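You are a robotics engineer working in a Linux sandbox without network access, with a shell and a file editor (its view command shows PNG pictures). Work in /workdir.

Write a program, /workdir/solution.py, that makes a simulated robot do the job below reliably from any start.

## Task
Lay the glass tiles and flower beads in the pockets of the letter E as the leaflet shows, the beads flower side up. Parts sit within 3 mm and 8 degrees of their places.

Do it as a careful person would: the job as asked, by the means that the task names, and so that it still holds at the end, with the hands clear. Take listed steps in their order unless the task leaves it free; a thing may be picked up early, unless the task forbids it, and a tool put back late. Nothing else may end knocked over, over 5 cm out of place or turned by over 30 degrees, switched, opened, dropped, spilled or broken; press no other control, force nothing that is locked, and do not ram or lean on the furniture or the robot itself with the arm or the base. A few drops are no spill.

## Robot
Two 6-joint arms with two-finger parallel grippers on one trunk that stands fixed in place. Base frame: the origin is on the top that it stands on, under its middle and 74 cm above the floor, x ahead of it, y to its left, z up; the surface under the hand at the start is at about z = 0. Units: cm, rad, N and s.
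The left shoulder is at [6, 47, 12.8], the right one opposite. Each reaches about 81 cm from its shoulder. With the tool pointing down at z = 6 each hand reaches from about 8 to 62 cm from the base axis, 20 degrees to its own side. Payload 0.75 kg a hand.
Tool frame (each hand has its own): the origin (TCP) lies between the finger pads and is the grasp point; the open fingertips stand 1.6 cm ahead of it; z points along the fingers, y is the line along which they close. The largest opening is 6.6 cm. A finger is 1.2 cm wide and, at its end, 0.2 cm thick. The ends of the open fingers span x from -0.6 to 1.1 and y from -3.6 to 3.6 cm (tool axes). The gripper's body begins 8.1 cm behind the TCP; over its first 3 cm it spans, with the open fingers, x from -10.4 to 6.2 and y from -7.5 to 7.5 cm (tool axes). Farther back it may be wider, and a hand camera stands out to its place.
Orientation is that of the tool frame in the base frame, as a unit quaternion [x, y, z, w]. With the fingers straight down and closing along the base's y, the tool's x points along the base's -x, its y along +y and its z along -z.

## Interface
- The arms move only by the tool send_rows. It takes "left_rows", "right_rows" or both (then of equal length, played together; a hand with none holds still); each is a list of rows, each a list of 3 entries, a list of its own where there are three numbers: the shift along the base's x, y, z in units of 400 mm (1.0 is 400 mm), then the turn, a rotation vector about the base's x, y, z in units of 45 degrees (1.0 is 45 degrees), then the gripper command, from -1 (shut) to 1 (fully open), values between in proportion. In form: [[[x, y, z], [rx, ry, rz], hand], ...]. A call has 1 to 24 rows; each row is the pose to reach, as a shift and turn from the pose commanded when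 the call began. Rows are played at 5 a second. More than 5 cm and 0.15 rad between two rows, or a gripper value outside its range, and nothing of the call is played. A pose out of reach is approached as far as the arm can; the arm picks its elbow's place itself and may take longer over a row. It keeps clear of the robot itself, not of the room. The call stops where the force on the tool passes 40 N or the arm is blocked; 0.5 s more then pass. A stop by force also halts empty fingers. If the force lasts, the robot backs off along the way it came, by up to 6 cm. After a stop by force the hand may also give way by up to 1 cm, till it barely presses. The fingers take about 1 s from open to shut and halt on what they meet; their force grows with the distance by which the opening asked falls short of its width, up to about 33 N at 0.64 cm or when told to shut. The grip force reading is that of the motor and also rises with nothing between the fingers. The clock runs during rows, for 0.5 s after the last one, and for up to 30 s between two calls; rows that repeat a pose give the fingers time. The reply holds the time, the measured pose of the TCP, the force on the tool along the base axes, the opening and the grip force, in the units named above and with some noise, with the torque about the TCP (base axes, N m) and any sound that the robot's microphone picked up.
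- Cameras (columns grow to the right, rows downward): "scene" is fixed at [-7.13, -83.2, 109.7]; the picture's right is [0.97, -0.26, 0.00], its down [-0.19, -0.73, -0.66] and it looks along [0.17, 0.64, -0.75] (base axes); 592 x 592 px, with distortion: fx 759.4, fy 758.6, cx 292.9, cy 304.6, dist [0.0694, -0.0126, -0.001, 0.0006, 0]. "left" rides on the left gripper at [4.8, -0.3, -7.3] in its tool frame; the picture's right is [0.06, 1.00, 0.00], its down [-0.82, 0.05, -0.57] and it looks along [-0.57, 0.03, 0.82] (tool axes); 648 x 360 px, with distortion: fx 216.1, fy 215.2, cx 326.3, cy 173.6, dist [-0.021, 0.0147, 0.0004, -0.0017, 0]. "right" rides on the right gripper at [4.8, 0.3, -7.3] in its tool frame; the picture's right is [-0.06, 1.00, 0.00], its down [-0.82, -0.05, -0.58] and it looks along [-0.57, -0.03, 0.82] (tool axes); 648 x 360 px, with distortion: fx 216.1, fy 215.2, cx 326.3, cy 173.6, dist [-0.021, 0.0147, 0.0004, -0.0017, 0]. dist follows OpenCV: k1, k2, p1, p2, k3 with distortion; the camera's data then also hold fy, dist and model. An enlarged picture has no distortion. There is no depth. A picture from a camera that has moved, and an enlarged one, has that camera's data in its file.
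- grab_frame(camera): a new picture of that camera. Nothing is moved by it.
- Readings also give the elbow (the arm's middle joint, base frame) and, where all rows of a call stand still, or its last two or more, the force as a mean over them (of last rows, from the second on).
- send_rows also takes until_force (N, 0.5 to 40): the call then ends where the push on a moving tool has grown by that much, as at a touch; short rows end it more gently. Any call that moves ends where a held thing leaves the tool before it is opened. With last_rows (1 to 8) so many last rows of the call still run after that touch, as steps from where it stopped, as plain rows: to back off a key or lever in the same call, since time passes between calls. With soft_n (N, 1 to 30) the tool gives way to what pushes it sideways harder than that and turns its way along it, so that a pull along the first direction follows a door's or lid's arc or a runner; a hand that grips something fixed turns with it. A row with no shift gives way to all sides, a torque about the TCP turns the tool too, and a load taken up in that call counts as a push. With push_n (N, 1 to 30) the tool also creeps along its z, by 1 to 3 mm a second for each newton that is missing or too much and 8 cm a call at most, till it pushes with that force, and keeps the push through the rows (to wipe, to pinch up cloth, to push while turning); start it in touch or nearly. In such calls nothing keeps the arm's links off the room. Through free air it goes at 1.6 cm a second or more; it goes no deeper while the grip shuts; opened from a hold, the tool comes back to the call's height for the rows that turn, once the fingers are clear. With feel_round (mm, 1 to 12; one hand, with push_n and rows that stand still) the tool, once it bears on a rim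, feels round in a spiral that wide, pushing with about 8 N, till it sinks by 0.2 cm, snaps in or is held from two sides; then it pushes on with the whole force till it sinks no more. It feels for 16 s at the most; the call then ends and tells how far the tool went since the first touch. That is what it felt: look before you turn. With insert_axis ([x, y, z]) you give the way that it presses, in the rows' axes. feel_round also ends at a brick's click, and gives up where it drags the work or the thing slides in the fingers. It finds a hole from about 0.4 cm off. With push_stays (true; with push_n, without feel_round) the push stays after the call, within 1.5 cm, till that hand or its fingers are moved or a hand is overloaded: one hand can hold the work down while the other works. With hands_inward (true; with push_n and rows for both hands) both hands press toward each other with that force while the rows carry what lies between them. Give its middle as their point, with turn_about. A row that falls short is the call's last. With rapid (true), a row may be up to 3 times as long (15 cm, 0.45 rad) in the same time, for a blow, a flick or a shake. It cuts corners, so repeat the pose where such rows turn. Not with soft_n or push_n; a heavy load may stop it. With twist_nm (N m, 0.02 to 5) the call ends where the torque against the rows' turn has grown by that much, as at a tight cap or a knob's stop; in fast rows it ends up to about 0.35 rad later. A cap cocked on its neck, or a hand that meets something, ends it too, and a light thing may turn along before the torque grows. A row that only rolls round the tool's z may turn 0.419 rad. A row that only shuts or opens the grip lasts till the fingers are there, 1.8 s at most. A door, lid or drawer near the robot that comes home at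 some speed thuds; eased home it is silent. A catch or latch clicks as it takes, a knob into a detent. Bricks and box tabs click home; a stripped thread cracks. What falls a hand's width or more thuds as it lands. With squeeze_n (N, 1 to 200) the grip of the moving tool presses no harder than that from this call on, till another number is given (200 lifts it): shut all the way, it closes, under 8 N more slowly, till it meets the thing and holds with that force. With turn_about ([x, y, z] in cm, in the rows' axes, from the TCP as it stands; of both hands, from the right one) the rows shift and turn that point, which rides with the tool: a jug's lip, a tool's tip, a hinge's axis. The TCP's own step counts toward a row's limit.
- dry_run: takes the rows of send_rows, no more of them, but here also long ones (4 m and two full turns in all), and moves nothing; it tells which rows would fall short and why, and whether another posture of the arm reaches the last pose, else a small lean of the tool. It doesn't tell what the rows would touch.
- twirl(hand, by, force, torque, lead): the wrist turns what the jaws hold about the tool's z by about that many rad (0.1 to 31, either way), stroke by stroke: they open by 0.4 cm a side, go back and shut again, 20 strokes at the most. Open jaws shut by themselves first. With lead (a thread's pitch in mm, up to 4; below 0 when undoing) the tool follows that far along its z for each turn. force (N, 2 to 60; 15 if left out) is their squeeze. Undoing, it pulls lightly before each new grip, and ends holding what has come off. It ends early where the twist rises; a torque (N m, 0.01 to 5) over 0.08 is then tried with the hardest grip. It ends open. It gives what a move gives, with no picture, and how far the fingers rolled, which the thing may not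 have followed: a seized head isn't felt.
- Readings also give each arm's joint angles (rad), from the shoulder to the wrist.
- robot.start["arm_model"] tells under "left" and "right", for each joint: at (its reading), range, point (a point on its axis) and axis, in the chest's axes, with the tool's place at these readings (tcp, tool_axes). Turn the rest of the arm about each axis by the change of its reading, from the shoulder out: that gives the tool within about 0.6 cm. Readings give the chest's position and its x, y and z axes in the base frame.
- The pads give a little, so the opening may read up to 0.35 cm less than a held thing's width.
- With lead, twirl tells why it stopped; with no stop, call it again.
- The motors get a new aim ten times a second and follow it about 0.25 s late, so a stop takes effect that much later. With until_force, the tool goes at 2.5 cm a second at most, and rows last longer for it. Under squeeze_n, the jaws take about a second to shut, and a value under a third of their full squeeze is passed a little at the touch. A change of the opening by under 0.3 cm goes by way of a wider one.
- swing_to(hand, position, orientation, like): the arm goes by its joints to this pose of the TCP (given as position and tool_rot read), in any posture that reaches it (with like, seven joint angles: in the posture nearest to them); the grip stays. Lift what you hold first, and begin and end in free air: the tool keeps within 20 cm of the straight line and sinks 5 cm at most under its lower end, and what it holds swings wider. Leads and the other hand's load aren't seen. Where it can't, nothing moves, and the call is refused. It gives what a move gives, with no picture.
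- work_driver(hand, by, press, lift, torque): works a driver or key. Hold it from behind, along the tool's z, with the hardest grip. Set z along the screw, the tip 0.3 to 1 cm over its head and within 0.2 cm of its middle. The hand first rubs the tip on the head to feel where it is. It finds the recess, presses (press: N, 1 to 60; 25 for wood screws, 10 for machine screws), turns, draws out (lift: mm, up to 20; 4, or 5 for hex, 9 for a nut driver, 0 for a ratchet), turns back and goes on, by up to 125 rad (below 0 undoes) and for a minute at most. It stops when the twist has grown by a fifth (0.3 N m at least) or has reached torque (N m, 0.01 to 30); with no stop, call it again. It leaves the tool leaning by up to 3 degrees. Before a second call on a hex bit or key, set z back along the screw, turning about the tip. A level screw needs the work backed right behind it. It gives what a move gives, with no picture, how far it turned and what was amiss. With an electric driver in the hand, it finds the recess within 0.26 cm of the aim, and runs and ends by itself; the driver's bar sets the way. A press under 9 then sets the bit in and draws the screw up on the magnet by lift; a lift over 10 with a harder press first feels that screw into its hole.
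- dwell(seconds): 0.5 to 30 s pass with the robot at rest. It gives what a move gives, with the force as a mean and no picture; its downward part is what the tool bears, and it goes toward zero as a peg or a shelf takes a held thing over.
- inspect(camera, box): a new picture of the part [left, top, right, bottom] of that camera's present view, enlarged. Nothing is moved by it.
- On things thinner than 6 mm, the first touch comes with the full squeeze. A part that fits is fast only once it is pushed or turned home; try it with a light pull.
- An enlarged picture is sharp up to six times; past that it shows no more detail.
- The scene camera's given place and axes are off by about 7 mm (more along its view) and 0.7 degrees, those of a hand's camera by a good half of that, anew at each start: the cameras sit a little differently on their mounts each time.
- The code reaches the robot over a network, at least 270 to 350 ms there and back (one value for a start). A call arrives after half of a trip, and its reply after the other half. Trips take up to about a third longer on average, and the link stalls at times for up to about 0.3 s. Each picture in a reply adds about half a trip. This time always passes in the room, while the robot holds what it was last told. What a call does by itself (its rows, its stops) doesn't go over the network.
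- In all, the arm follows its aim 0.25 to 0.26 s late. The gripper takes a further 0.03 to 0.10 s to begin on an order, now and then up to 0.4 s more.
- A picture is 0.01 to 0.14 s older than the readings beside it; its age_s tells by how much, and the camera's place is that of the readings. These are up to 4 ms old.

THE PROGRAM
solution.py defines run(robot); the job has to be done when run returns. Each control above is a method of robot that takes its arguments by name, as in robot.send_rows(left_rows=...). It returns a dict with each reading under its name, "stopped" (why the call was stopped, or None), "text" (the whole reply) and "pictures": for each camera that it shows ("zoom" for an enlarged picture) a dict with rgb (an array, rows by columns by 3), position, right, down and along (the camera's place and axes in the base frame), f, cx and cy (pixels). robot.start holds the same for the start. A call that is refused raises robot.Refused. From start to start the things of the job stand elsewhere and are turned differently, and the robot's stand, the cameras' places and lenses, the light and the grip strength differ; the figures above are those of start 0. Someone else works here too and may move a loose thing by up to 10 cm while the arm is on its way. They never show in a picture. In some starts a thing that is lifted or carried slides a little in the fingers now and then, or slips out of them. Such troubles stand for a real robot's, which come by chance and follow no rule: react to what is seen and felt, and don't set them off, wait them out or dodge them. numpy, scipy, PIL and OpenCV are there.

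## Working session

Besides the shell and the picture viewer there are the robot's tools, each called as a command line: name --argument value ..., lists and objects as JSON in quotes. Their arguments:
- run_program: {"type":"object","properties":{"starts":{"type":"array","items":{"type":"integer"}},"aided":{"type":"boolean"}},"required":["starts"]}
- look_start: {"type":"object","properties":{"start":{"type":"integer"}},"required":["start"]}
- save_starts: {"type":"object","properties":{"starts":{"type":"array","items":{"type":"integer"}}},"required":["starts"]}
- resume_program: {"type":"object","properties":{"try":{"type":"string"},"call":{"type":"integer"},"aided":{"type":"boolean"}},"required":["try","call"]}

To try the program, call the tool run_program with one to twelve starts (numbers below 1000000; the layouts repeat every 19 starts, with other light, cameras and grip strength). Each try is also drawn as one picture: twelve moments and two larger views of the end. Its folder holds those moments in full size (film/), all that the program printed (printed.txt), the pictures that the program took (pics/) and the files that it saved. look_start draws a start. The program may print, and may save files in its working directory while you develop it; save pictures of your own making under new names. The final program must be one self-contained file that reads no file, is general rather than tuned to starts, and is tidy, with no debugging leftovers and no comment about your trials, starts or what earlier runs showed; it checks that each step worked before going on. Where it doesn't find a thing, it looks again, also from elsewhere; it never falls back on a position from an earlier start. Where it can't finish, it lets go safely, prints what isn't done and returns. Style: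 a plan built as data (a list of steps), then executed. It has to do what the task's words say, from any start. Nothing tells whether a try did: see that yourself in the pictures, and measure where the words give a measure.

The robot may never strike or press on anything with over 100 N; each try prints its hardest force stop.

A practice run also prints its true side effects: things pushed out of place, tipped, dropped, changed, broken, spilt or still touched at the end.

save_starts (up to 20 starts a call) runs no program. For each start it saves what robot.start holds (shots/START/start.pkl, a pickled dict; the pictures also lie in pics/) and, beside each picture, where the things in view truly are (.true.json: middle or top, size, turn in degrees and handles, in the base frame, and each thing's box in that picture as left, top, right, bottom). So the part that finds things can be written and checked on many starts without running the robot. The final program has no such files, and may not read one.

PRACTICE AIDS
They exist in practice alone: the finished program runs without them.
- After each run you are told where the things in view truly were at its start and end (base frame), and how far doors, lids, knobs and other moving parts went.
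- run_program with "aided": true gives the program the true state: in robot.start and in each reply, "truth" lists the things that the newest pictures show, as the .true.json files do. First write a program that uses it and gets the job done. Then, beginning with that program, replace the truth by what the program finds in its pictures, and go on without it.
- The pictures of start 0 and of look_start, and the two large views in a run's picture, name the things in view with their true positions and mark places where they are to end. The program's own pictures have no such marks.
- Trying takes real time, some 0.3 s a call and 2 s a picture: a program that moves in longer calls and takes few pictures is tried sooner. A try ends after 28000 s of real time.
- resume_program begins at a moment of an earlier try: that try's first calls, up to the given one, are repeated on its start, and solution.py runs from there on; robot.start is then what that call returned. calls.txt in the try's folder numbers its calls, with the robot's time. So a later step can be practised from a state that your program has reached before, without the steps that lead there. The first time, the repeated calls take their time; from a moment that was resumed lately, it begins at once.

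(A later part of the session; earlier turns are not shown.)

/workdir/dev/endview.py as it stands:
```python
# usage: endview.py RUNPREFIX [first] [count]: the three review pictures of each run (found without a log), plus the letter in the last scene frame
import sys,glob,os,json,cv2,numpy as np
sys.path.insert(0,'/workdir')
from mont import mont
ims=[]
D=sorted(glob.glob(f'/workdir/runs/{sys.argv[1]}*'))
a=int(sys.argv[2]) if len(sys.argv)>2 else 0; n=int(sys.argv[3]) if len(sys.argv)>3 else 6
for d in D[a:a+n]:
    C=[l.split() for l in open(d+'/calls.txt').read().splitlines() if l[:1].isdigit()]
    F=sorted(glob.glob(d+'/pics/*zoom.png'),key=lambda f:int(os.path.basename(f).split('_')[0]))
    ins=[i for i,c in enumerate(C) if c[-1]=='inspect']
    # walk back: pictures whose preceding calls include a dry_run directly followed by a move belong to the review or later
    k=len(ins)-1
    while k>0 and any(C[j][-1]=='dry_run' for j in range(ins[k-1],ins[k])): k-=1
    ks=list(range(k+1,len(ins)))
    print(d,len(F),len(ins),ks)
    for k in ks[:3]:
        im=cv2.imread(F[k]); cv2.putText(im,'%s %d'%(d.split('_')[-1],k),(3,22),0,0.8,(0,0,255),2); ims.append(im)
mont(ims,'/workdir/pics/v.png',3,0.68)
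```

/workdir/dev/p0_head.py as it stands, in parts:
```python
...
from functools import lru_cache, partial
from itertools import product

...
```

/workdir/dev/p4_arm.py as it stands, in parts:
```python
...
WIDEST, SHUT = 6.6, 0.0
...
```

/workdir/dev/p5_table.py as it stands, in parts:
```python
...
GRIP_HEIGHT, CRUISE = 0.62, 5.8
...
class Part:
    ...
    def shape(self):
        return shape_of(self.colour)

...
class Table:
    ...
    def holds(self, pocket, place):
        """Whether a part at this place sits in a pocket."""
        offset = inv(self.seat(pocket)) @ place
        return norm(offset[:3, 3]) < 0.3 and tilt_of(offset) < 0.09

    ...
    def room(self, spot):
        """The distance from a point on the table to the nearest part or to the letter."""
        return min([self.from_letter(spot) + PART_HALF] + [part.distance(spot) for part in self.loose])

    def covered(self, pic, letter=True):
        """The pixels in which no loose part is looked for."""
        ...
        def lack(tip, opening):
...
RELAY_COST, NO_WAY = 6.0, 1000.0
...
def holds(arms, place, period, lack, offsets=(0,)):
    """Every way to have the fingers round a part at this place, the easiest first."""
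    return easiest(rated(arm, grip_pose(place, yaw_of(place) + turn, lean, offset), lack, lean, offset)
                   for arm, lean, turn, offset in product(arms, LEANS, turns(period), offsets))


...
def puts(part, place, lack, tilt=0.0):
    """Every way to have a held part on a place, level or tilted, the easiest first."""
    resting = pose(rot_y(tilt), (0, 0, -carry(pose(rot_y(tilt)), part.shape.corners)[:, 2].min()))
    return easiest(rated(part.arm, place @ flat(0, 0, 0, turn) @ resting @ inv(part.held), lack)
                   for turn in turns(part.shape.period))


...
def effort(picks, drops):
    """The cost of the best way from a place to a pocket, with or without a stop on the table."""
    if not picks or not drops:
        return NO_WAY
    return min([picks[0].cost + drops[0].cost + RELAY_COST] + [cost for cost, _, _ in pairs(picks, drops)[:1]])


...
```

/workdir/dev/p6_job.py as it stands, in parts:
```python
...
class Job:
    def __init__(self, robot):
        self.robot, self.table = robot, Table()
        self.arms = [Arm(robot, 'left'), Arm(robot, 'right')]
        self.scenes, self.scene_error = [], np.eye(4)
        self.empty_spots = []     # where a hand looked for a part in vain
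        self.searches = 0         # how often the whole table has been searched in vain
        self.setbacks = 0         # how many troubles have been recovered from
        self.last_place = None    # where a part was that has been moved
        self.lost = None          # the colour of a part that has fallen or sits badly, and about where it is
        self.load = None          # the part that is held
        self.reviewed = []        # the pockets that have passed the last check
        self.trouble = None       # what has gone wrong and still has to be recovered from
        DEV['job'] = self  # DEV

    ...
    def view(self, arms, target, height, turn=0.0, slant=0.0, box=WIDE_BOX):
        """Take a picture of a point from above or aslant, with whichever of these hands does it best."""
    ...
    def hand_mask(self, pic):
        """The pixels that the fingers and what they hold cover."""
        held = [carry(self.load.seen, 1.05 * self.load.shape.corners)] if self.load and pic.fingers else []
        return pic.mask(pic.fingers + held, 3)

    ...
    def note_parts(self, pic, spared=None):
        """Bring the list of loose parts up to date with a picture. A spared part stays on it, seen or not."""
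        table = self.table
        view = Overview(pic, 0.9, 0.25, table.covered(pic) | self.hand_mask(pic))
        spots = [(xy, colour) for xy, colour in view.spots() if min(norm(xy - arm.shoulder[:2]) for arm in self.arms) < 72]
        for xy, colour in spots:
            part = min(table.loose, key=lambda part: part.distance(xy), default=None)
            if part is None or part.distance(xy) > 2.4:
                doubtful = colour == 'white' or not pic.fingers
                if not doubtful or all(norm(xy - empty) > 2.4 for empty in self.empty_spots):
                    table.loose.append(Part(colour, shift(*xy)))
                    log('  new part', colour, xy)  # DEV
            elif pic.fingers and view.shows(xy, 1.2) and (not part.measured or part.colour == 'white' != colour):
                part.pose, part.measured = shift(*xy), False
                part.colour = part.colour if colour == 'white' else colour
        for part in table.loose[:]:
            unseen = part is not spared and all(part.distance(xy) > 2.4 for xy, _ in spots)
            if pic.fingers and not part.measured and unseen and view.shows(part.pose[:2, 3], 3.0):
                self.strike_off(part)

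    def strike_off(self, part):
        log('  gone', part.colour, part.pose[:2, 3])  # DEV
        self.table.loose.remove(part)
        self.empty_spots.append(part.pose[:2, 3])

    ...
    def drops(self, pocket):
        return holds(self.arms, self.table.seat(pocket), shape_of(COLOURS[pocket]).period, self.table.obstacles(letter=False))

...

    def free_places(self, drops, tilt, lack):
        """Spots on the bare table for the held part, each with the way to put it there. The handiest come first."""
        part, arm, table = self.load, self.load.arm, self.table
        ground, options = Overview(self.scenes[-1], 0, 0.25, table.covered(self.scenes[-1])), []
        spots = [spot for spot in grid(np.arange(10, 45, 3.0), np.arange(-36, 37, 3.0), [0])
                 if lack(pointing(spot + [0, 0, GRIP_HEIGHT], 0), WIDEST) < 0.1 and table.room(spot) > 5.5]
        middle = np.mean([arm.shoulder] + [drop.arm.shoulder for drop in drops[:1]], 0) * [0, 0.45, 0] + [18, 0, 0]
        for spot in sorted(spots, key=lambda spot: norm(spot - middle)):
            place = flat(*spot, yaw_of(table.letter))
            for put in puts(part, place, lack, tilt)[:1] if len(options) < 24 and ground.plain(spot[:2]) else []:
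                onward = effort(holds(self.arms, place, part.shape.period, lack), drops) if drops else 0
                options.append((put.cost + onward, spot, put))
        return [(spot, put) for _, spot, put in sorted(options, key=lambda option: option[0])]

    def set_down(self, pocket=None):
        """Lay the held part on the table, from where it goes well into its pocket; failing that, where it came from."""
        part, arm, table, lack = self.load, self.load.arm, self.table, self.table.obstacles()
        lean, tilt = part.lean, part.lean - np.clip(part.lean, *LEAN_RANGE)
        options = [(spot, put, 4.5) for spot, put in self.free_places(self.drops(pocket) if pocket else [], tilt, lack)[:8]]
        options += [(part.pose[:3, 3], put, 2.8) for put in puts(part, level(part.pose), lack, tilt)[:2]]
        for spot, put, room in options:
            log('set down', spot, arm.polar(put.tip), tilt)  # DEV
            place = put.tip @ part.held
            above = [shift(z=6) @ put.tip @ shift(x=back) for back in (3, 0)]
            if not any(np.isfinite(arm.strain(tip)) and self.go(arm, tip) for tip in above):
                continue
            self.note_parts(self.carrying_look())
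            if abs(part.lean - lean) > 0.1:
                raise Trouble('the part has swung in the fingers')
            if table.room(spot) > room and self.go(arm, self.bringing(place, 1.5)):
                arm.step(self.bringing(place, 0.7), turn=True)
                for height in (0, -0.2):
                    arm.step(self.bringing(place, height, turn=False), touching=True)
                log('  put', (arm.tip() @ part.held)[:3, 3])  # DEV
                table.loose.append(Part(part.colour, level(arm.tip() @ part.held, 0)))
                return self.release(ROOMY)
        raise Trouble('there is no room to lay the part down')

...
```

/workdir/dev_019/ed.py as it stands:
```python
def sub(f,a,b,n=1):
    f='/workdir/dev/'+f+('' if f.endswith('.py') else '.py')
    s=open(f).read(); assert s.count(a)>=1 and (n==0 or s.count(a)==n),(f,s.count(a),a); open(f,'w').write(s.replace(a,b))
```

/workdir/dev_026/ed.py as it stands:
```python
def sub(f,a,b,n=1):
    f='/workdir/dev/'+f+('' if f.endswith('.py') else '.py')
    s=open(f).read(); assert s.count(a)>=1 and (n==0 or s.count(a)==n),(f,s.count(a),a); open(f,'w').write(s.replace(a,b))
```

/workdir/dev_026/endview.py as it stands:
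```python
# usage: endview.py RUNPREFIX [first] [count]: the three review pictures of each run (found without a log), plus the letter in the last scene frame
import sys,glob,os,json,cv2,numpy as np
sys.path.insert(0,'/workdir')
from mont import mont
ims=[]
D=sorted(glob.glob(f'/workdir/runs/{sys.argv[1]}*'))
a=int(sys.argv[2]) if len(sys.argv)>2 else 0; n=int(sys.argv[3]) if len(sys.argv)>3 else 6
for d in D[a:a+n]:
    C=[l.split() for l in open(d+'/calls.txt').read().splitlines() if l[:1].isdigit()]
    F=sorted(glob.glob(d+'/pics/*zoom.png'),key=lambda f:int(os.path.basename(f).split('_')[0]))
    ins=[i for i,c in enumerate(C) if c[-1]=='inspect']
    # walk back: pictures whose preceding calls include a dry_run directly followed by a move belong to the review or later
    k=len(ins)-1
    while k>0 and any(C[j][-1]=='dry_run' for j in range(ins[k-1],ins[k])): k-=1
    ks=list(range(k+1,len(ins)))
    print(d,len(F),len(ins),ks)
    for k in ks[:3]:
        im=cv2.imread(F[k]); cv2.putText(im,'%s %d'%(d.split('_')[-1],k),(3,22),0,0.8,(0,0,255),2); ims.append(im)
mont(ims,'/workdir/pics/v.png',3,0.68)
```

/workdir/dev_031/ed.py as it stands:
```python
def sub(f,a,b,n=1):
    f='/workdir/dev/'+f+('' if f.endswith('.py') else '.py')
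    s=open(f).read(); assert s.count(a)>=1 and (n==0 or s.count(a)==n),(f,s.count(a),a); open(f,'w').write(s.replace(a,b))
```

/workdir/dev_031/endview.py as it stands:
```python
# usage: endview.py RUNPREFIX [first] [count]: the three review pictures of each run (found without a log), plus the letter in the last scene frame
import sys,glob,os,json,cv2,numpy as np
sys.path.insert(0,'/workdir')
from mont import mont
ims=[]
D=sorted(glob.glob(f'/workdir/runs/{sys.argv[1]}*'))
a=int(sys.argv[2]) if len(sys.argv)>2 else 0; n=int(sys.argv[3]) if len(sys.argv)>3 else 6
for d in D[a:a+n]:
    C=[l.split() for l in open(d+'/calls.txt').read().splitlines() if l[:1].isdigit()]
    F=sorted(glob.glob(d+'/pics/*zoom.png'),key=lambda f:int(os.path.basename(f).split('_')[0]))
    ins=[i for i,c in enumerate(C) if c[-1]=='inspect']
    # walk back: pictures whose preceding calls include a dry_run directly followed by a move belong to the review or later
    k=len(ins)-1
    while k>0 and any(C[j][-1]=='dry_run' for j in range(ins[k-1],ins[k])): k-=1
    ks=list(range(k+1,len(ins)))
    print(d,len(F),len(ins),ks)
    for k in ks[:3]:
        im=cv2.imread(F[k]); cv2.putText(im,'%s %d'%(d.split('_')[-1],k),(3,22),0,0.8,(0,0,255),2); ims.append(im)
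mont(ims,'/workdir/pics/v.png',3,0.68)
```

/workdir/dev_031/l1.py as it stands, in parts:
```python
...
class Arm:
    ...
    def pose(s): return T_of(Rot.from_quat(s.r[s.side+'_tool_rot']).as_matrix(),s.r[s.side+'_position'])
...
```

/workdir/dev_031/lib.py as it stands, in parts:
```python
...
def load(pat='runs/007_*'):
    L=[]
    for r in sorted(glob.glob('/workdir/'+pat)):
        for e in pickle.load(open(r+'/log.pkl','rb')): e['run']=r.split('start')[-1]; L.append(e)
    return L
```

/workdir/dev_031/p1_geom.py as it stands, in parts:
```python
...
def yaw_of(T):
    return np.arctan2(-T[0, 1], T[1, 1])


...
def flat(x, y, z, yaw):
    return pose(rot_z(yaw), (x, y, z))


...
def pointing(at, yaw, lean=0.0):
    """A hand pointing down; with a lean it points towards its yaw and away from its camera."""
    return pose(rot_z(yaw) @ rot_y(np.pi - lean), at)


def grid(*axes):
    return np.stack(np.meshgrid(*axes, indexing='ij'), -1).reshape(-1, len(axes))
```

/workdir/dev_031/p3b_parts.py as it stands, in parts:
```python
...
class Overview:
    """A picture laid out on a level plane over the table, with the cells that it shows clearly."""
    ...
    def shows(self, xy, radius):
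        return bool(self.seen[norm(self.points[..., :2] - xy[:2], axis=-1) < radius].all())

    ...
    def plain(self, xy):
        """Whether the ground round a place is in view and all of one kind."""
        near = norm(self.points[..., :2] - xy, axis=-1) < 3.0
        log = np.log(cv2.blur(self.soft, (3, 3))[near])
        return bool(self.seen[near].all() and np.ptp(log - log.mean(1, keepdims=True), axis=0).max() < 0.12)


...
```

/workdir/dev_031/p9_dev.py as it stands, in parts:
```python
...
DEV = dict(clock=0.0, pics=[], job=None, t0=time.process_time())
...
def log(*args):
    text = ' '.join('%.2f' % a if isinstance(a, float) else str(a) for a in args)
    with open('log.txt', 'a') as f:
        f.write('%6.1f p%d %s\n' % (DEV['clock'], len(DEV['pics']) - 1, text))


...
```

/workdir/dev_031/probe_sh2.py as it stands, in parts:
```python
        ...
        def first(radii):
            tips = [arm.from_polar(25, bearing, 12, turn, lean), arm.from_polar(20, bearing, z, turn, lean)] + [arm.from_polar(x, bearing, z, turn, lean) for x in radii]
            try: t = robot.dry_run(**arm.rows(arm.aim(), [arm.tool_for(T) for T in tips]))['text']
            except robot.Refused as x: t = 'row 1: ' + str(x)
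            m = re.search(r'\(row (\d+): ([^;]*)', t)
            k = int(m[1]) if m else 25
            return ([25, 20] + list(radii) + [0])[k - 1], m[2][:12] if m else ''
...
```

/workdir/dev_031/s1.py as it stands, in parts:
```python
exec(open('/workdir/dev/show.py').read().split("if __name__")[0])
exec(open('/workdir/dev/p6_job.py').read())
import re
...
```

```bash
cd /workdir && grep -n "^class Overview" -A 95 dev/p3b_parts.py; cat dev/show.py; grep -n "scene letter\|stock\|new part" runs/038_start200004/log.txt | head -30; ls runs/038_start200004/pics | head -20
```

```text
208:class Overview:
209-    """A picture laid out on a level plane over the table, with the cells that it shows clearly."""
210-
211-    def __init__(self, pic, z, cell, hidden):
212-        xs, ys = np.arange(-16, 72, cell), np.arange(-64, 64, cell)
213-        self.cell, self.points = cell, grid(xs, ys, [z]).reshape(len(xs), len(ys), 3)
214-        local = carry(inv(pic.pose), self.points)
215-        uv, distance = pic.pixels(local), norm(local, axis=-1)
216-        self.seen = (pic.inside(uv) & (local[..., 2] > 1) & (sample(hidden, uv) == 0)
217-                     & (pic.pose[2, 3] - z > 0.36 * distance) & (pic.f > 4 * distance))
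218-        self.soft = sample(pic.soft, uv)
219-
220-    def disc(self, radius):
221-        return cv2.getStructuringElement(cv2.MORPH_ELLIPSE, (2 * round(radius / self.cell) + 1,) * 2)
222-
223-    def shows(self, xy, radius):
224-        return bool(self.seen[norm(self.points[..., :2] - xy[:2], axis=-1) < radius].all())
225-
226-    def spots(self):
227-        """Places and colours of the part-sized patches that differ from the ground all round them."""
228-        log = np.log(cv2.blur(self.soft, (round(1.0 / self.cell),) * 2))
229-        solid = cv2.erode(self.seen.astype(np.uint8), self.disc(0.6)) > 0
230-        light = log.mean(-1)
231-        tint, steps = log - light[..., None], []
232-        light += 0.2 * (log.min(-1) > np.log(262))      # what is overexposed is brighter than it reads
233-        for step in np.round(circle(16)[:, :2] * 2.6 / self.cell).astype(int):
234-            beside = [np.roll(layer, step, (0, 1)) for layer in (tint, light, solid)]
235-            change = norm(tint - beside[0], axis=-1) + 0.5 * np.maximum(light - beside[1], 0)
236-            steps.append(np.where(beside[2], change, np.inf))
237-        steps = np.sort(steps, 0)
238-        in_view = np.isfinite(steps).sum(0) * solid
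239-        standing_out = np.select([in_view > 9, in_view > 6], [steps[2], steps[0] - 0.05])
240-        count, labels = cv2.connectedComponents((standing_out > 0.16).astype(np.uint8))
241-        found = []
242-        for label in range(1, count):
243-            strength = standing_out[labels == label].max()
244-            patch = (labels == label) & (standing_out > 0.5 * strength)
245-            middle, area = self.points[patch].mean(0), patch.sum() * self.cell ** 2
246-            near = self.soft[self.seen & (norm(self.points - middle, axis=-1) < 1.1)] - 15
247-            colour = colour_of(near) if area > 1.2 and len(near) else ''
248-            if colour and (colour != 'white' or (strength > 0.2 and 2.2 < area < 8 and np.median(near) > 90)):
249-                found.append((middle[:2], colour))
250-        return found
251-
252-    def patches(self, colour, near):
253-        """The likeliest places for a part of a known colour near a point, whatever it lies on."""
254-        match = (colour_names(self.soft) == colour) & self.seen & (self.soft.max(-1) > 30)
255-        if colour == 'white' and match.any():
256-            pale = self.soft.min(-1)
257-            bright = pale > max(120, 0.66 * np.quantile(pale[self.seen], 0.995))
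258-            match = cv2.morphologyEx(np.uint8(match & bright), cv2.MORPH_OPEN, self.disc(0.8))
259-        inner, outer = (cv2.filter2D(np.float32(match), -1, disc / disc.sum()) for disc in (self.disc(0.9), self.disc(2.4)))
260-        likely = np.where(inner > 0.4, 2 + inner - 0.7 * outer - 0.02 * norm(self.points - near, axis=-1), 0)
261-        found = []
262-        while likely.max() > 0 and len(found) < 3:
263-            found.append(self.points[np.unravel_index(np.argmax(likely), likely.shape)])
264-            likely[norm(self.points - found[-1], axis=-1) < 2.2] = 0
265-        return found
266-
267-    def tray_beside(self, xy):
268-        """The pose of a wooden tray that stands beside a place, fitted by its nearest corner, or None."""
269-        red, _, blue = np.log(self.soft[self.seen]).T
270-        wood = 2.5 * red - 1.5 * blue
271-        offsets = self.points[self.seen] - [*xy, 0]
272-        near = np.abs(norm(offsets[:, :2], axis=1) - 4.2) < 2.6
273-        votes = np.tanh((wood[near] - np.quantile(wood, 0.15) - 0.95) / 0.2)
274-        bins, found = np.arange(-7, 7.01, self.cell), []
275-        for yaw in np.radians(np.arange(0, 360, 3)):
276-            x, y, _ = (offsets[near] @ rot_z(yaw)).T
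277-            area = np.histogram2d(x, y, (bins, bins), weights=votes)[0].cumsum(0).cumsum(1)
278-            corner = bins[1:][list(np.unravel_index(np.argmax(area), area.shape))]
279-            found.append((area.max(), corner.min(), flat(*xy, 0, yaw) @ shift(*corner - TRAY_HALF)))
280-        area, depth, tray = max(found, key=lambda match: match[0])
281-        return tray if area * self.cell ** 2 > 6 and depth < 0 and np.mean(votes < -0.9) > 0.3 else None
282-
283-    def plain(self, xy):
284-        """Whether the ground round a place is in view and all of one kind."""
285-        near = norm(self.points[..., :2] - xy, axis=-1) < 3.0
286-        log = np.log(cv2.blur(self.soft, (3, 3))[near])
287-        return bool(self.seen[near].all() and np.ptp(log - log.mean(1, keepdims=True), axis=0).max() < 0.12)
288-
289-
290-def letter_guesses(pic, hidden):
291-    """The likeliest poses of the letter in a picture, at any place and turn."""
292-    view = Overview(pic, LETTER_TOP, 0.3, hidden)
293-    pale, seen = np.log(view.soft[..., 2]), view.seen.astype(np.float32)
294-    detail = [cv2.GaussianBlur(pale * seen, (0, 0), size) / (cv2.GaussianBlur(seen, (0, 0), size) + 1e-6) for size in (1, 5)]
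295-    image = (np.tanh((detail[0] - detail[1]) / 0.2) * seen).astype(np.float32)
296-    guesses = []
297-    for yaw in np.radians(np.arange(0, 360, 4)):
298-        drawing = np.zeros((95, 95), np.float32)
299-        for corners, shade in [(OUTLINE, 1)] + [(pocket_at(p) + POCKET_HALF * SQUARE, 0.3) for p in POCKETS]:
300-            cells = (corners @ rot_z(yaw).T)[:, 1::-1] / view.cell + 47
301-            cv2.fillPoly(drawing, [np.round(16 * cells).astype(np.int32)], shade, shift=4)
302-        match = cv2.filter2D(image, -1, cv2.GaussianBlur(drawing, (0, 0), 1) - cv2.GaussianBlur(drawing, (0, 0), 5))
303-        best = np.unravel_index(np.argmax(match), match.shape)
# usage: show.py RUN cols scale idx...   (overlay of the program's knowledge when the picture was taken)
import os
os.environ['PARTS']='p0_head p1_geom p2_vision p3_models p3b_parts p4_arm p5_table'
exec(open('/workdir/dev/lib.py').read())
def log(*a): pass
def runpics(run):
    d=glob.glob(f'/workdir/runs/{run}')[0]
    L=pickle.load(open(d+'/log.pkl','rb')); F=sorted(glob.glob(d+'/pics/*zoom.png'),key=lambda f:int(os.path.basename(f).split('_')[0]))
    return L,F
def getpic(L,F,k):
    e=dict(L[k]); e['rgb']=cv2.imread(F[k])[...,::-1]; pic=topic(e); pic.width=e.get('width'); return e,pic
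if __name__=='__main__':
    L,F=runpics(sys.argv[1]); ims=[]
    for k in sys.argv[4:]:
        raw=k.endswith('r'); k=int(k.rstrip('r'))
        e,pic=getpic(L,F,k); im=pic.rgb[...,::-1].copy()
        if not raw:
            if e['letter'] is not None:
                T=inv(pic.pose)@e['letter']; draw(pic,T,letter_edges(T,e['filled']),im)
            for c,P,m in e['loose']:
                T=inv(pic.pose)@P; draw(pic,T,shape_of(c).outline(T),im,(0,255,255) if m else (255,255,0),8)
        cv2.putText(im,'%d t%.0f'%(k,e['clock']),(3,16),0,0.6,(0,0,255),2); ims.append(im)
    mont(ims,'/workdir/pics/v.png',int(sys.argv[2]),float(sys.argv[3]))
52:  83.7 p13 scene letter 515 0.92 [ 0.21 -7.79  0.    0.    0.   -0.62]
53:  83.7 p13   new part green [26.02 23.51]
54:  83.7 p13   new part green [28.67 36.36]
55:  83.7 p13   new part white [31.36 47.5 ]
56:  83.7 p13   new part purple [33.54 28.91]
57:  83.7 p13   new part blue [34.7 34.3]
58:  83.7 p13   new part red [36.96 24.53]
59:  83.7 p13   new part white [40.12 45.43]
60:  83.7 p13   new part yellow [46.76 25.06]
61:  83.7 p13   new part yellow [46.33 41.42]
62:  83.7 p13 stock [-0.67  8.02 -0.39] 9
106: 114.5 p23   new part yellow [17.27 13.95]
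147: 140.8 p32   new part white [32.85  0.78]
148: 140.8 p32   new part yellow [46.29  0.41]
154: 151.5 p35   new part red [17.86 -4.88]
155: 151.5 p35   new part white [ 33.67 -15.16]
156: 151.5 p35   new part green [ 35.09 -21.2 ]
157: 151.5 p35   new part green [ 41.05 -13.15]
158: 151.5 p35   new part blue [ 46.29 -18.31]
298: 276.5 p72   new part green [ 56.78 -12.51]
000_left.json
000_left.png
000_right.json
000_right.png
000_scene.json
000_scene.png
001_zoom.json
001_zoom.png
005_zoom.json
005_zoom.png
007_zoom.json
007_zoom.png
011_zoom.json
011_zoom.png
015_zoom.json
015_zoom.png
018_zoom.json
018_zoom.png
025_zoom.json
025_zoom.png
```

```bash
cd /workdir && python3 dev/show.py 038_start200004 3 0.8 0 1 13
```

```text
(no output)
```

View /workdir/pics/v.png

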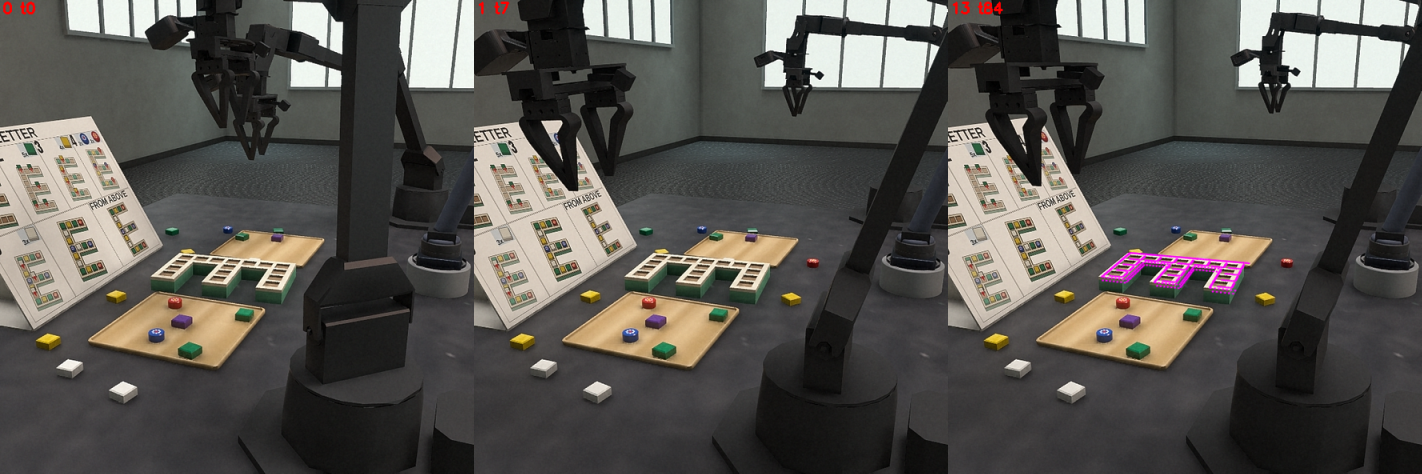

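```bash
cd /workdir && python3 - <<'EOF'
exec(open('dev/ed.py').read())
s=open('dev/p6_job.py').read()
a=s.index('    def free_places('); b=s.index('    def set_down(')
s=s[:a]+'''    def grounds(self, arm, middle):
        """Maps of the table round a point: from the scene camera, then from this hand's."""
        for pic in chain(self.scenes[-1:], (self.view([arm], middle, 18, turn) for turn in (0, 1.5, -1.5))):
            log('NOTE ground' if pic.fingers else '  ground')  # DEV
            yield Overview(pic, 0, 0.25, self.table.covered(pic) | self.hand_mask(pic))

    def free_places(self, drops, tilt, lack):
        """Spots on the bare table for the held part, each with the way to put it there. The handiest come first."""
        part, arm, table, options = self.load, self.load.arm, self.table, {}
        middle = np.mean([arm.shoulder] + [drop.arm.shoulder for drop in drops[:1]], 0) * [0, 0.45, 0] + [18, 0, 0]
        spots = [spot for spot in grid(np.arange(10, 45, 3.0), np.arange(-36, 37, 3.0), [0])
                 if lack(pointing(spot + [0, 0, GRIP_HEIGHT], 0), WIDEST) < 0.1 and table.room(spot) > 5.5]
        spots.sort(key=lambda spot: norm(spot - middle))
        for ground in self.grounds(arm, middle):
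            ways = ((spot, put) for spot in spots if ground.plain(spot[:2])
                    for put in puts(part, flat(*spot, yaw_of(table.letter)), lack, tilt)[:1])
            for spot, put in islice(ways, 24):
                picks = holds(self.arms, flat(*spot, yaw_of(table.letter)), part.shape.period, lack)
                options[tuple(spot)] = put.cost + (effort(picks, drops) if drops else 0), spot, put
            if any(cost < RELAY_COST for cost, _, _ in options.values()):
                break
        log('  places', sorted(cost for cost, _, _ in options.values())[:1], len(options))  # DEV
        return [(spot, put) for _, spot, put in sorted(options.values(), key=lambda option: option[0])]

'''+s[b:]
open('dev/p6_job.py','w').write(s)
sub('p0_head','from itertools import product','from itertools import chain, islice, product')
EOF
grep -n "chain" dev/p[1-6]*.py | cut -c1-140; grep -v " dry " runs/038_start100012/log.txt | grep -n "white" | cut -c1-170 | head -40
```

```text
dev/p4_arm.py:193:        """Move along a chain of tip poses."""
dev/p5_table.py:237:        corners, chain, aloft = [start, raised[0], drawn[0], drawn[1], raised[1], end], [], []
dev/p5_table.py:244:                chain += poses + poses[-1:]
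dev/p5_table.py:248:            found.append((5 * tight + 0.02 * len(chain), chain[:-1] or [goal]))
dev/p5_table.py:251:    return [chain for cost, chain in sorted(found, key=lambda route: route[0]) if cost < 10]
dev/p6_job.py:31:        for chain in routes(arm, tip, self.table.obstacles())[:3]:
dev/p6_job.py:32:            if arm.can_follow(chain + list(onward)):
dev/p6_job.py:33:                arm.follow(chain)
dev/p6_job.py:34:                log('   went', arm.side, arm.polar(tip), len(chain), (tip - arm.tip())[:3, 3] * 10)  # DEV
dev/p6_job.py:523:        for pic in chain(self.scenes[-1:], (self.view([arm], middle, 18, turn) for turn in (0, 1.5, -1.5))):
202: 185.2 p45   new part white [35.12 16.19]
207: 189.4 p46   new part white [46.37 10.43]
258: 226.9 p59   gone white [35.14 16.17]
611: 496.9 p141   new part white [ 26.31 -12.82]
768: 595.0 p176 ===== lay the white tile of row 2, column 1
769: 595.0 p176 choose (1, 0) white [[0.4, 2.0], [0.1, 0.7], [0.3, 0.8]]
772: 598.8 p177   part white white [0.59 0.54 0.27 0.23] [ -1.8   -1.04   0.59   0.16   0.18 -52.33] at [46.3  10.27  0.06] 0.08
775: 602.2 p177 pick left white [46.3  10.27  0.06] [54.53 -0.74  0.73 -0.17  0.21] 0.31 3.70  
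776: 602.2 p178   part white white [0.78 0.7 ] [ 0.77 -0.76 -0.47  0.09 -0.1  -0.13] at [46.28 10.16  0.01] 0.05
781: 606.7 p179   part white white [0.97 0.86] [-0.2   0.04 -0.08 -0.03 -0.15  0.04] at [46.28 10.18  0.  ] 0.18
813: 625.1 p186 SEATED? white 0.76 0.16 white 0.88 [ 0.16  0.29 -0.05 -0.01 -0.04  0.12] 0.04
814: 625.1 p186 ===== lay the white tile of row 4, column 2
815: 625.1 p186 choose (3, 1) white [[0.7], [0.8]]
818: 634.4 p187   part white  [0.28 0.27 0.27 0.25] [ 5.53  6.    3.06 -0.08  0.13 -1.42] at [ 26.86 -12.22   0.31] 0.06
820: 634.4 p187   gone white [ 26.31 -12.82]
821: 634.4 p187 NOTE search white [ 26.31 -12.82   0.  ]
823: 637.1 p189 NOTE search white [ 26.31 -12.82   0.  ]
825: 641.9 p190 NOTE search white [ 26.31 -12.82   0.  ]
827: 649.1 p191 NOTE search white [22. 12.  0.]
830: 657.0 p192 NOTE search white [22. 35.  0.]
832: 660.2 p194 NOTE search white [ 22. -12.   0.]
835: 667.2 p195 NOTE search white [ 22. -35.   0.]
837: 670.2 p196 NOTE search white [36. 12.  0.]
840: 676.6 p197 NOTE search white [36. 35.  0.]
842: 680.0 p199 NOTE search white [ 36. -12.   0.]
845: 686.6 p200 NOTE search white [ 36. -35.   0.]
847: 689.9 p201   new part white [ 40.11 -39.11]
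848: 689.9 p201 choose (3, 1) white [[0.7], [0.8]]
850: 692.9 p202   part white white [0.5  0.49 0.23 0.17] [-3.54 -1.94  3.89 -0.05 -0.08 -7.78] at [ 39.91 -39.29   0.39] 0.03
853: 696.2 p202 pick right white [ 39.91 -39.29   0.39] [34.78  0.22  1.06 -0.36  0.21] 0.33 3.70  
854: 696.2 p203   part white white [0.8 0.7] [ 0.44 -0.8  -2.12 -0.07 -0.39 -0.03] at [ 39.94 -39.37   0.18] 0.02
859: 700.7 p204   part white white [0.98 0.89] [-0.01 -0.14 -0.25  0.18 -0.16 -0.  ] at [ 39.94 -39.38   0.15] 0.18
863: 702.5 p205   part white white [0.99 0.89] [-0.16  0.13 -0.23  0.13 -0.23 -0.05] at [ 39.93 -39.37   0.13] 0.23
891: 720.0 p211 SEATED? white 0.66 0.11 white 0.86 [ 0.38 -0.47  0.11 -0.02  0.06  0.23] 0.01
892: 720.0 p211 ===== lay the white tile of row 6, column 1
893: 720.0 p211 NOTE search white [22. 12.  0.]
896: 729.4 p213 NOTE search white [22. 35.  0.]
898: 733.1 p214 NOTE search white [ 22. -12.   0.]
901: 739.5 p215 NOTE search white [ 22. -35.   0.]
903: 742.7 p216 NOTE search white [36. 12.  0.]
```

```bash
cd /workdir && grep -v " dry " runs/038_start100012/log.txt | sed -n '893,985p' | grep -v went | cut -c1-150 | head -60; python3 dev/show.py 038_start100012 3 0.7 45r 59r 191r 196r 216r 217r
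```

```text
 720.0 p211 NOTE search white [22. 12.  0.]
 729.4 p213 NOTE search white [22. 35.  0.]
 733.1 p214 NOTE search white [ 22. -12.   0.]
 739.5 p215 NOTE search white [ 22. -35.   0.]
 742.7 p216 NOTE search white [36. 12.  0.]
 749.2 p218 NOTE search white [36. 35.  0.]
 753.1 p219 NOTE search white [ 36. -12.   0.]
 759.1 p220 NOTE search white [ 36. -35.   0.]
 762.4 p221 NOTE search white [ 6. 12.  0.]
 768.9 p223 NOTE search white [ 6. 35.  0.]
 772.5 p224 NOTE search white [  6. -12.   0.]
 781.0 p225 NOTE search white [  6. -35.   0.]
 783.8 p226 NOTE search white [50. 12.  0.]
 791.4 p228 NOTE search white [50. 35.  0.]
 795.1 p229 NOTE search white [ 50. -12.   0.]
 801.7 p230 NOTE search white [ 50. -35.   0.]
 804.7 p231 NOTE search white [ 35.3  -25.96   0.  ]
 807.9 p233 NOTE search white [33.77 19.96  0.  ]
 815.3 p234 TROUBLE no white part is to be seen 
 818.4 p235   letter 202 1.00 [-0.26  0.19  0.02  0.02 -0.07  0.05]
 834.7 p237 NOTE examine white [ 35.6 -10.2   2.5] 0 [0.  0.  0.6] [ 0. -0.] False
 848.8 p239 NOTE examine white [ 35.8 -14.2   2.5] 0 [0.  0.  0.6] [ 0. -0.] False
 864.8 p241 NOTE examine white [ 39.8 -10.2   2.5] 0 [0.  0.  0.6] [ 0. -0.] False
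 873.2 p242   letter 230 0.88 [-1.26 -0.68  1.9  -0.16  0.58 -0.06]
 888.1 p244 NOTE examine white [38.6 18.2  2.5] 0 [0.  0.  0.6] [ 0. -0.] False
 901.8 p246 NOTE examine white [29.2 10.4  2.5] 0 [0.  0.  0.6] [ 0. -0.] False
 917.4 p248 NOTE examine white [34.6 15.   2.5] 0.75 [34.78 16.    1.02] [ 0.32 19.27] True
 923.6 p248 pick left white [34.78 16.01  0.42] [42.3  -0.82  1.04 -0.41  0.  ] 0.02 3.70  
 923.6 p249   part white white [0.9  0.73] [-0.33  0.58  0.39 -0.16 -0.39 -0.16] at [34.83 16.06  0.46] 0.16
 923.6 p249   outlined 0.90 0.77
 925.6 p249    step [-1.45  0.06 -1.25] turn 
 926.8 p249    step [ 0.83 -0.52 -0.95]  
 928.0 p249    step [ 1.13 -0.9   2.47]  
 928.0 p250   part white white [0.95 0.82] [ 0.13 -0.52 -0.32 -0.11  0.06 -0.04] at [34.78 16.03  0.42] 0.05
 928.0 p250   outlined 0.95 0.97
 928.0 p250   grip miss [-0.69  1.19 -2.15]
 929.8 p250    step [-0.1   0.6   0.55]  
 929.8 p251   part white white [0.94 0.81] [-0.03  0.11  0.   -0.1   0.18 -0.05] at [34.79 16.03  0.42] 0.10
 929.8 p251   outlined 0.94 0.81
 929.8 p251   grip miss [-0.01 -0.65 -0.55]
 931.6 p251    gripmove 0.00 42.33 [-0.04 -0.04  0.39]
 931.6 p251   shut 2.11 [-0.58  0.   -5.65  0.   -0.25  0.  ]
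 933.2 p251    step [-0.34  0.32  1.32]  
 933.2 p252   held 2.11 0.95 0.76 [ 0.13  0.12 -0.33  0.04 -0.02 -0.06]
 933.2 p252   grip height [-0.45  0.12 -5.98  0.04 -0.27 -0.06]
 933.2 p252 set down [13.  0.  0.] [47.56 -1.42  0.6  -0.14 -0.  ] 0.00
 939.0 p253   still 2.11 0.92 0.71 [-0.17 -0.08  0.   -0.    0.05  0.04]
```

View /workdir/pics/v.png

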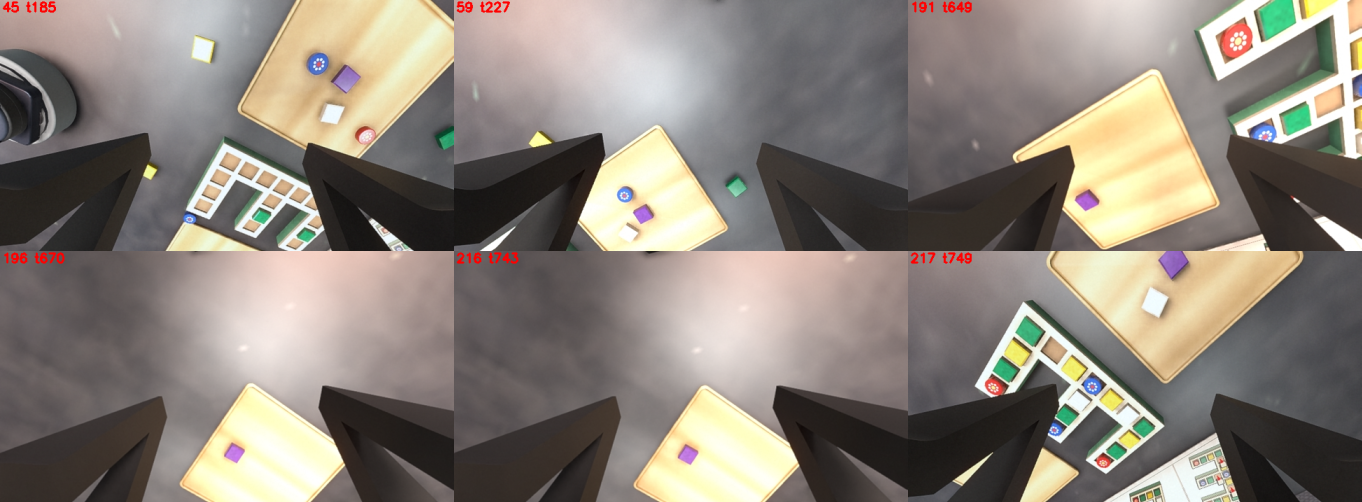

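```bash
cd /workdir && python3 - <<'EOF'
exec(open('dev/ed.py').read())
sub('p0_head','from itertools import chain, islice, product','from itertools import islice, product')
sub('p6_job','''        for pic in chain(self.scenes[-1:], (self.view([arm], middle, 18, turn) for turn in (0, 1.5, -1.5))):
''','''        for turn in (None, 0, 1.5, -1.5):
            pic = self.scenes[-1] if turn is None else self.view([arm], middle, 18, turn)
''')
sub('p6_job','''            if pic.fingers and not part.measured and unseen and view.shows(part.pose[:2, 3], 3.0):
                self.strike_off(part)
''','''            if pic.fingers and not part.measured and unseen and view.shows(part.pose[:2, 3], 3.0):
                log('  unseen', part.colour, part.pose[:2, 3])  # DEV
                table.loose.remove(part)
''')
sub('p6_job','# where a hand looked for a part in vain','# where a hand looked closely for a part in vain')
EOF
python3 build.py; python3 dev/endview.py 038 0 6 >/dev/null; cp pics/v.png pics/v1.png;  python3 dev/endview.py 038 6 6 > /dev/null; grep -v " dry " runs/038_start200012/log.txt | awk '/===== lay the yellow tile of row 5/{p=1} p{print; if(n++>48) exit}' | tail -24 | cut -c1-200
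```

```text
1916 lines
left_joint angles: [0.792, 0.353, 0.0, 1.625, 0.065, 1.178, -0.737]
left_elbow: [17.22, 35.6,
 337.4 p91 TROUBLE stopped in row 16 (left hand): the held thing left the tool; the commanded pose is now the measured one 
 341.7 p91    went left [44.06 -0.8  10.   -0.01  0.  ] 8 [ 0.38 -0.5   5.73]
 341.7 p92   letter 296 1.00 [-0.09  0.08 -0.17 -0.05  0.01 -0.09]
 345.4 p92    went left [42.82 -0.79  6.5   1.18  0.26] 9 [ 0.26  1.66 -3.03]
 350.8 p93    went left [43.61 -0.83  6.5  -1.18  0.26] 18 [ 0.73 -0.78 -1.68]
 350.8 p94 NOTE examine yellow [35.4 15.8  2.5] 0.71 [35.04 15.89  2.64] [0.25 0.44] True
 350.8 p94 ===== lay the yellow tile of row 7, column 2
 350.8 p94 choose (6, 1) yellow [[0.7]]
 356.4 p94    went left [56.58 -1.05  8.   -0.01  0.26] 7 [ 1.09 -0.07 -0.59]
 356.4 p95   part yellow yellow [0.64 0.59 0.5  0.38] [-2.36  0.23  3.79  0.39  0.07  7.68] at [33.59 -2.93  0.38] 0.19
 356.4 p95   outlined 0.64 1.00
 359.7 p95    went left [57.03 -1.07  3.45 -0.37  0.21] 5 [ -1.23  -0.4  -12.36]
 359.7 p95 pick left yellow [33.59 -2.93  0.38] [57.03 -1.07  1.05 -0.37  0.21] 0.33 3.70  
 359.7 p96   part yellow yellow [0.83 0.79] [ 0.3   0.01  0.52 -0.11 -0.38 -0.2 ] at [33.6  -2.96  0.43] 0.13
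 359.7 p96   outlined 0.83 1.00
 361.6 p96    step [-0.16 -1.17  0.12] turn 
 362.8 p96    step [-0.47 -0.49  2.81]  
 364.0 p96    step [0.1  0.71 0.41]  
 364.0 p97   part yellow yellow [0.98 0.91] [-0.38  0.   -0.37 -0.17  0.11 -0.23] at [33.59 -2.92  0.39] 0.26
 364.0 p97   outlined 0.98 1.00
 364.0 p97   grip miss [-0.06 -1.09 -0.04]
 365.9 p97    gripmove 0.00 57.12 [ 0.08 -0.82  1.48]
```

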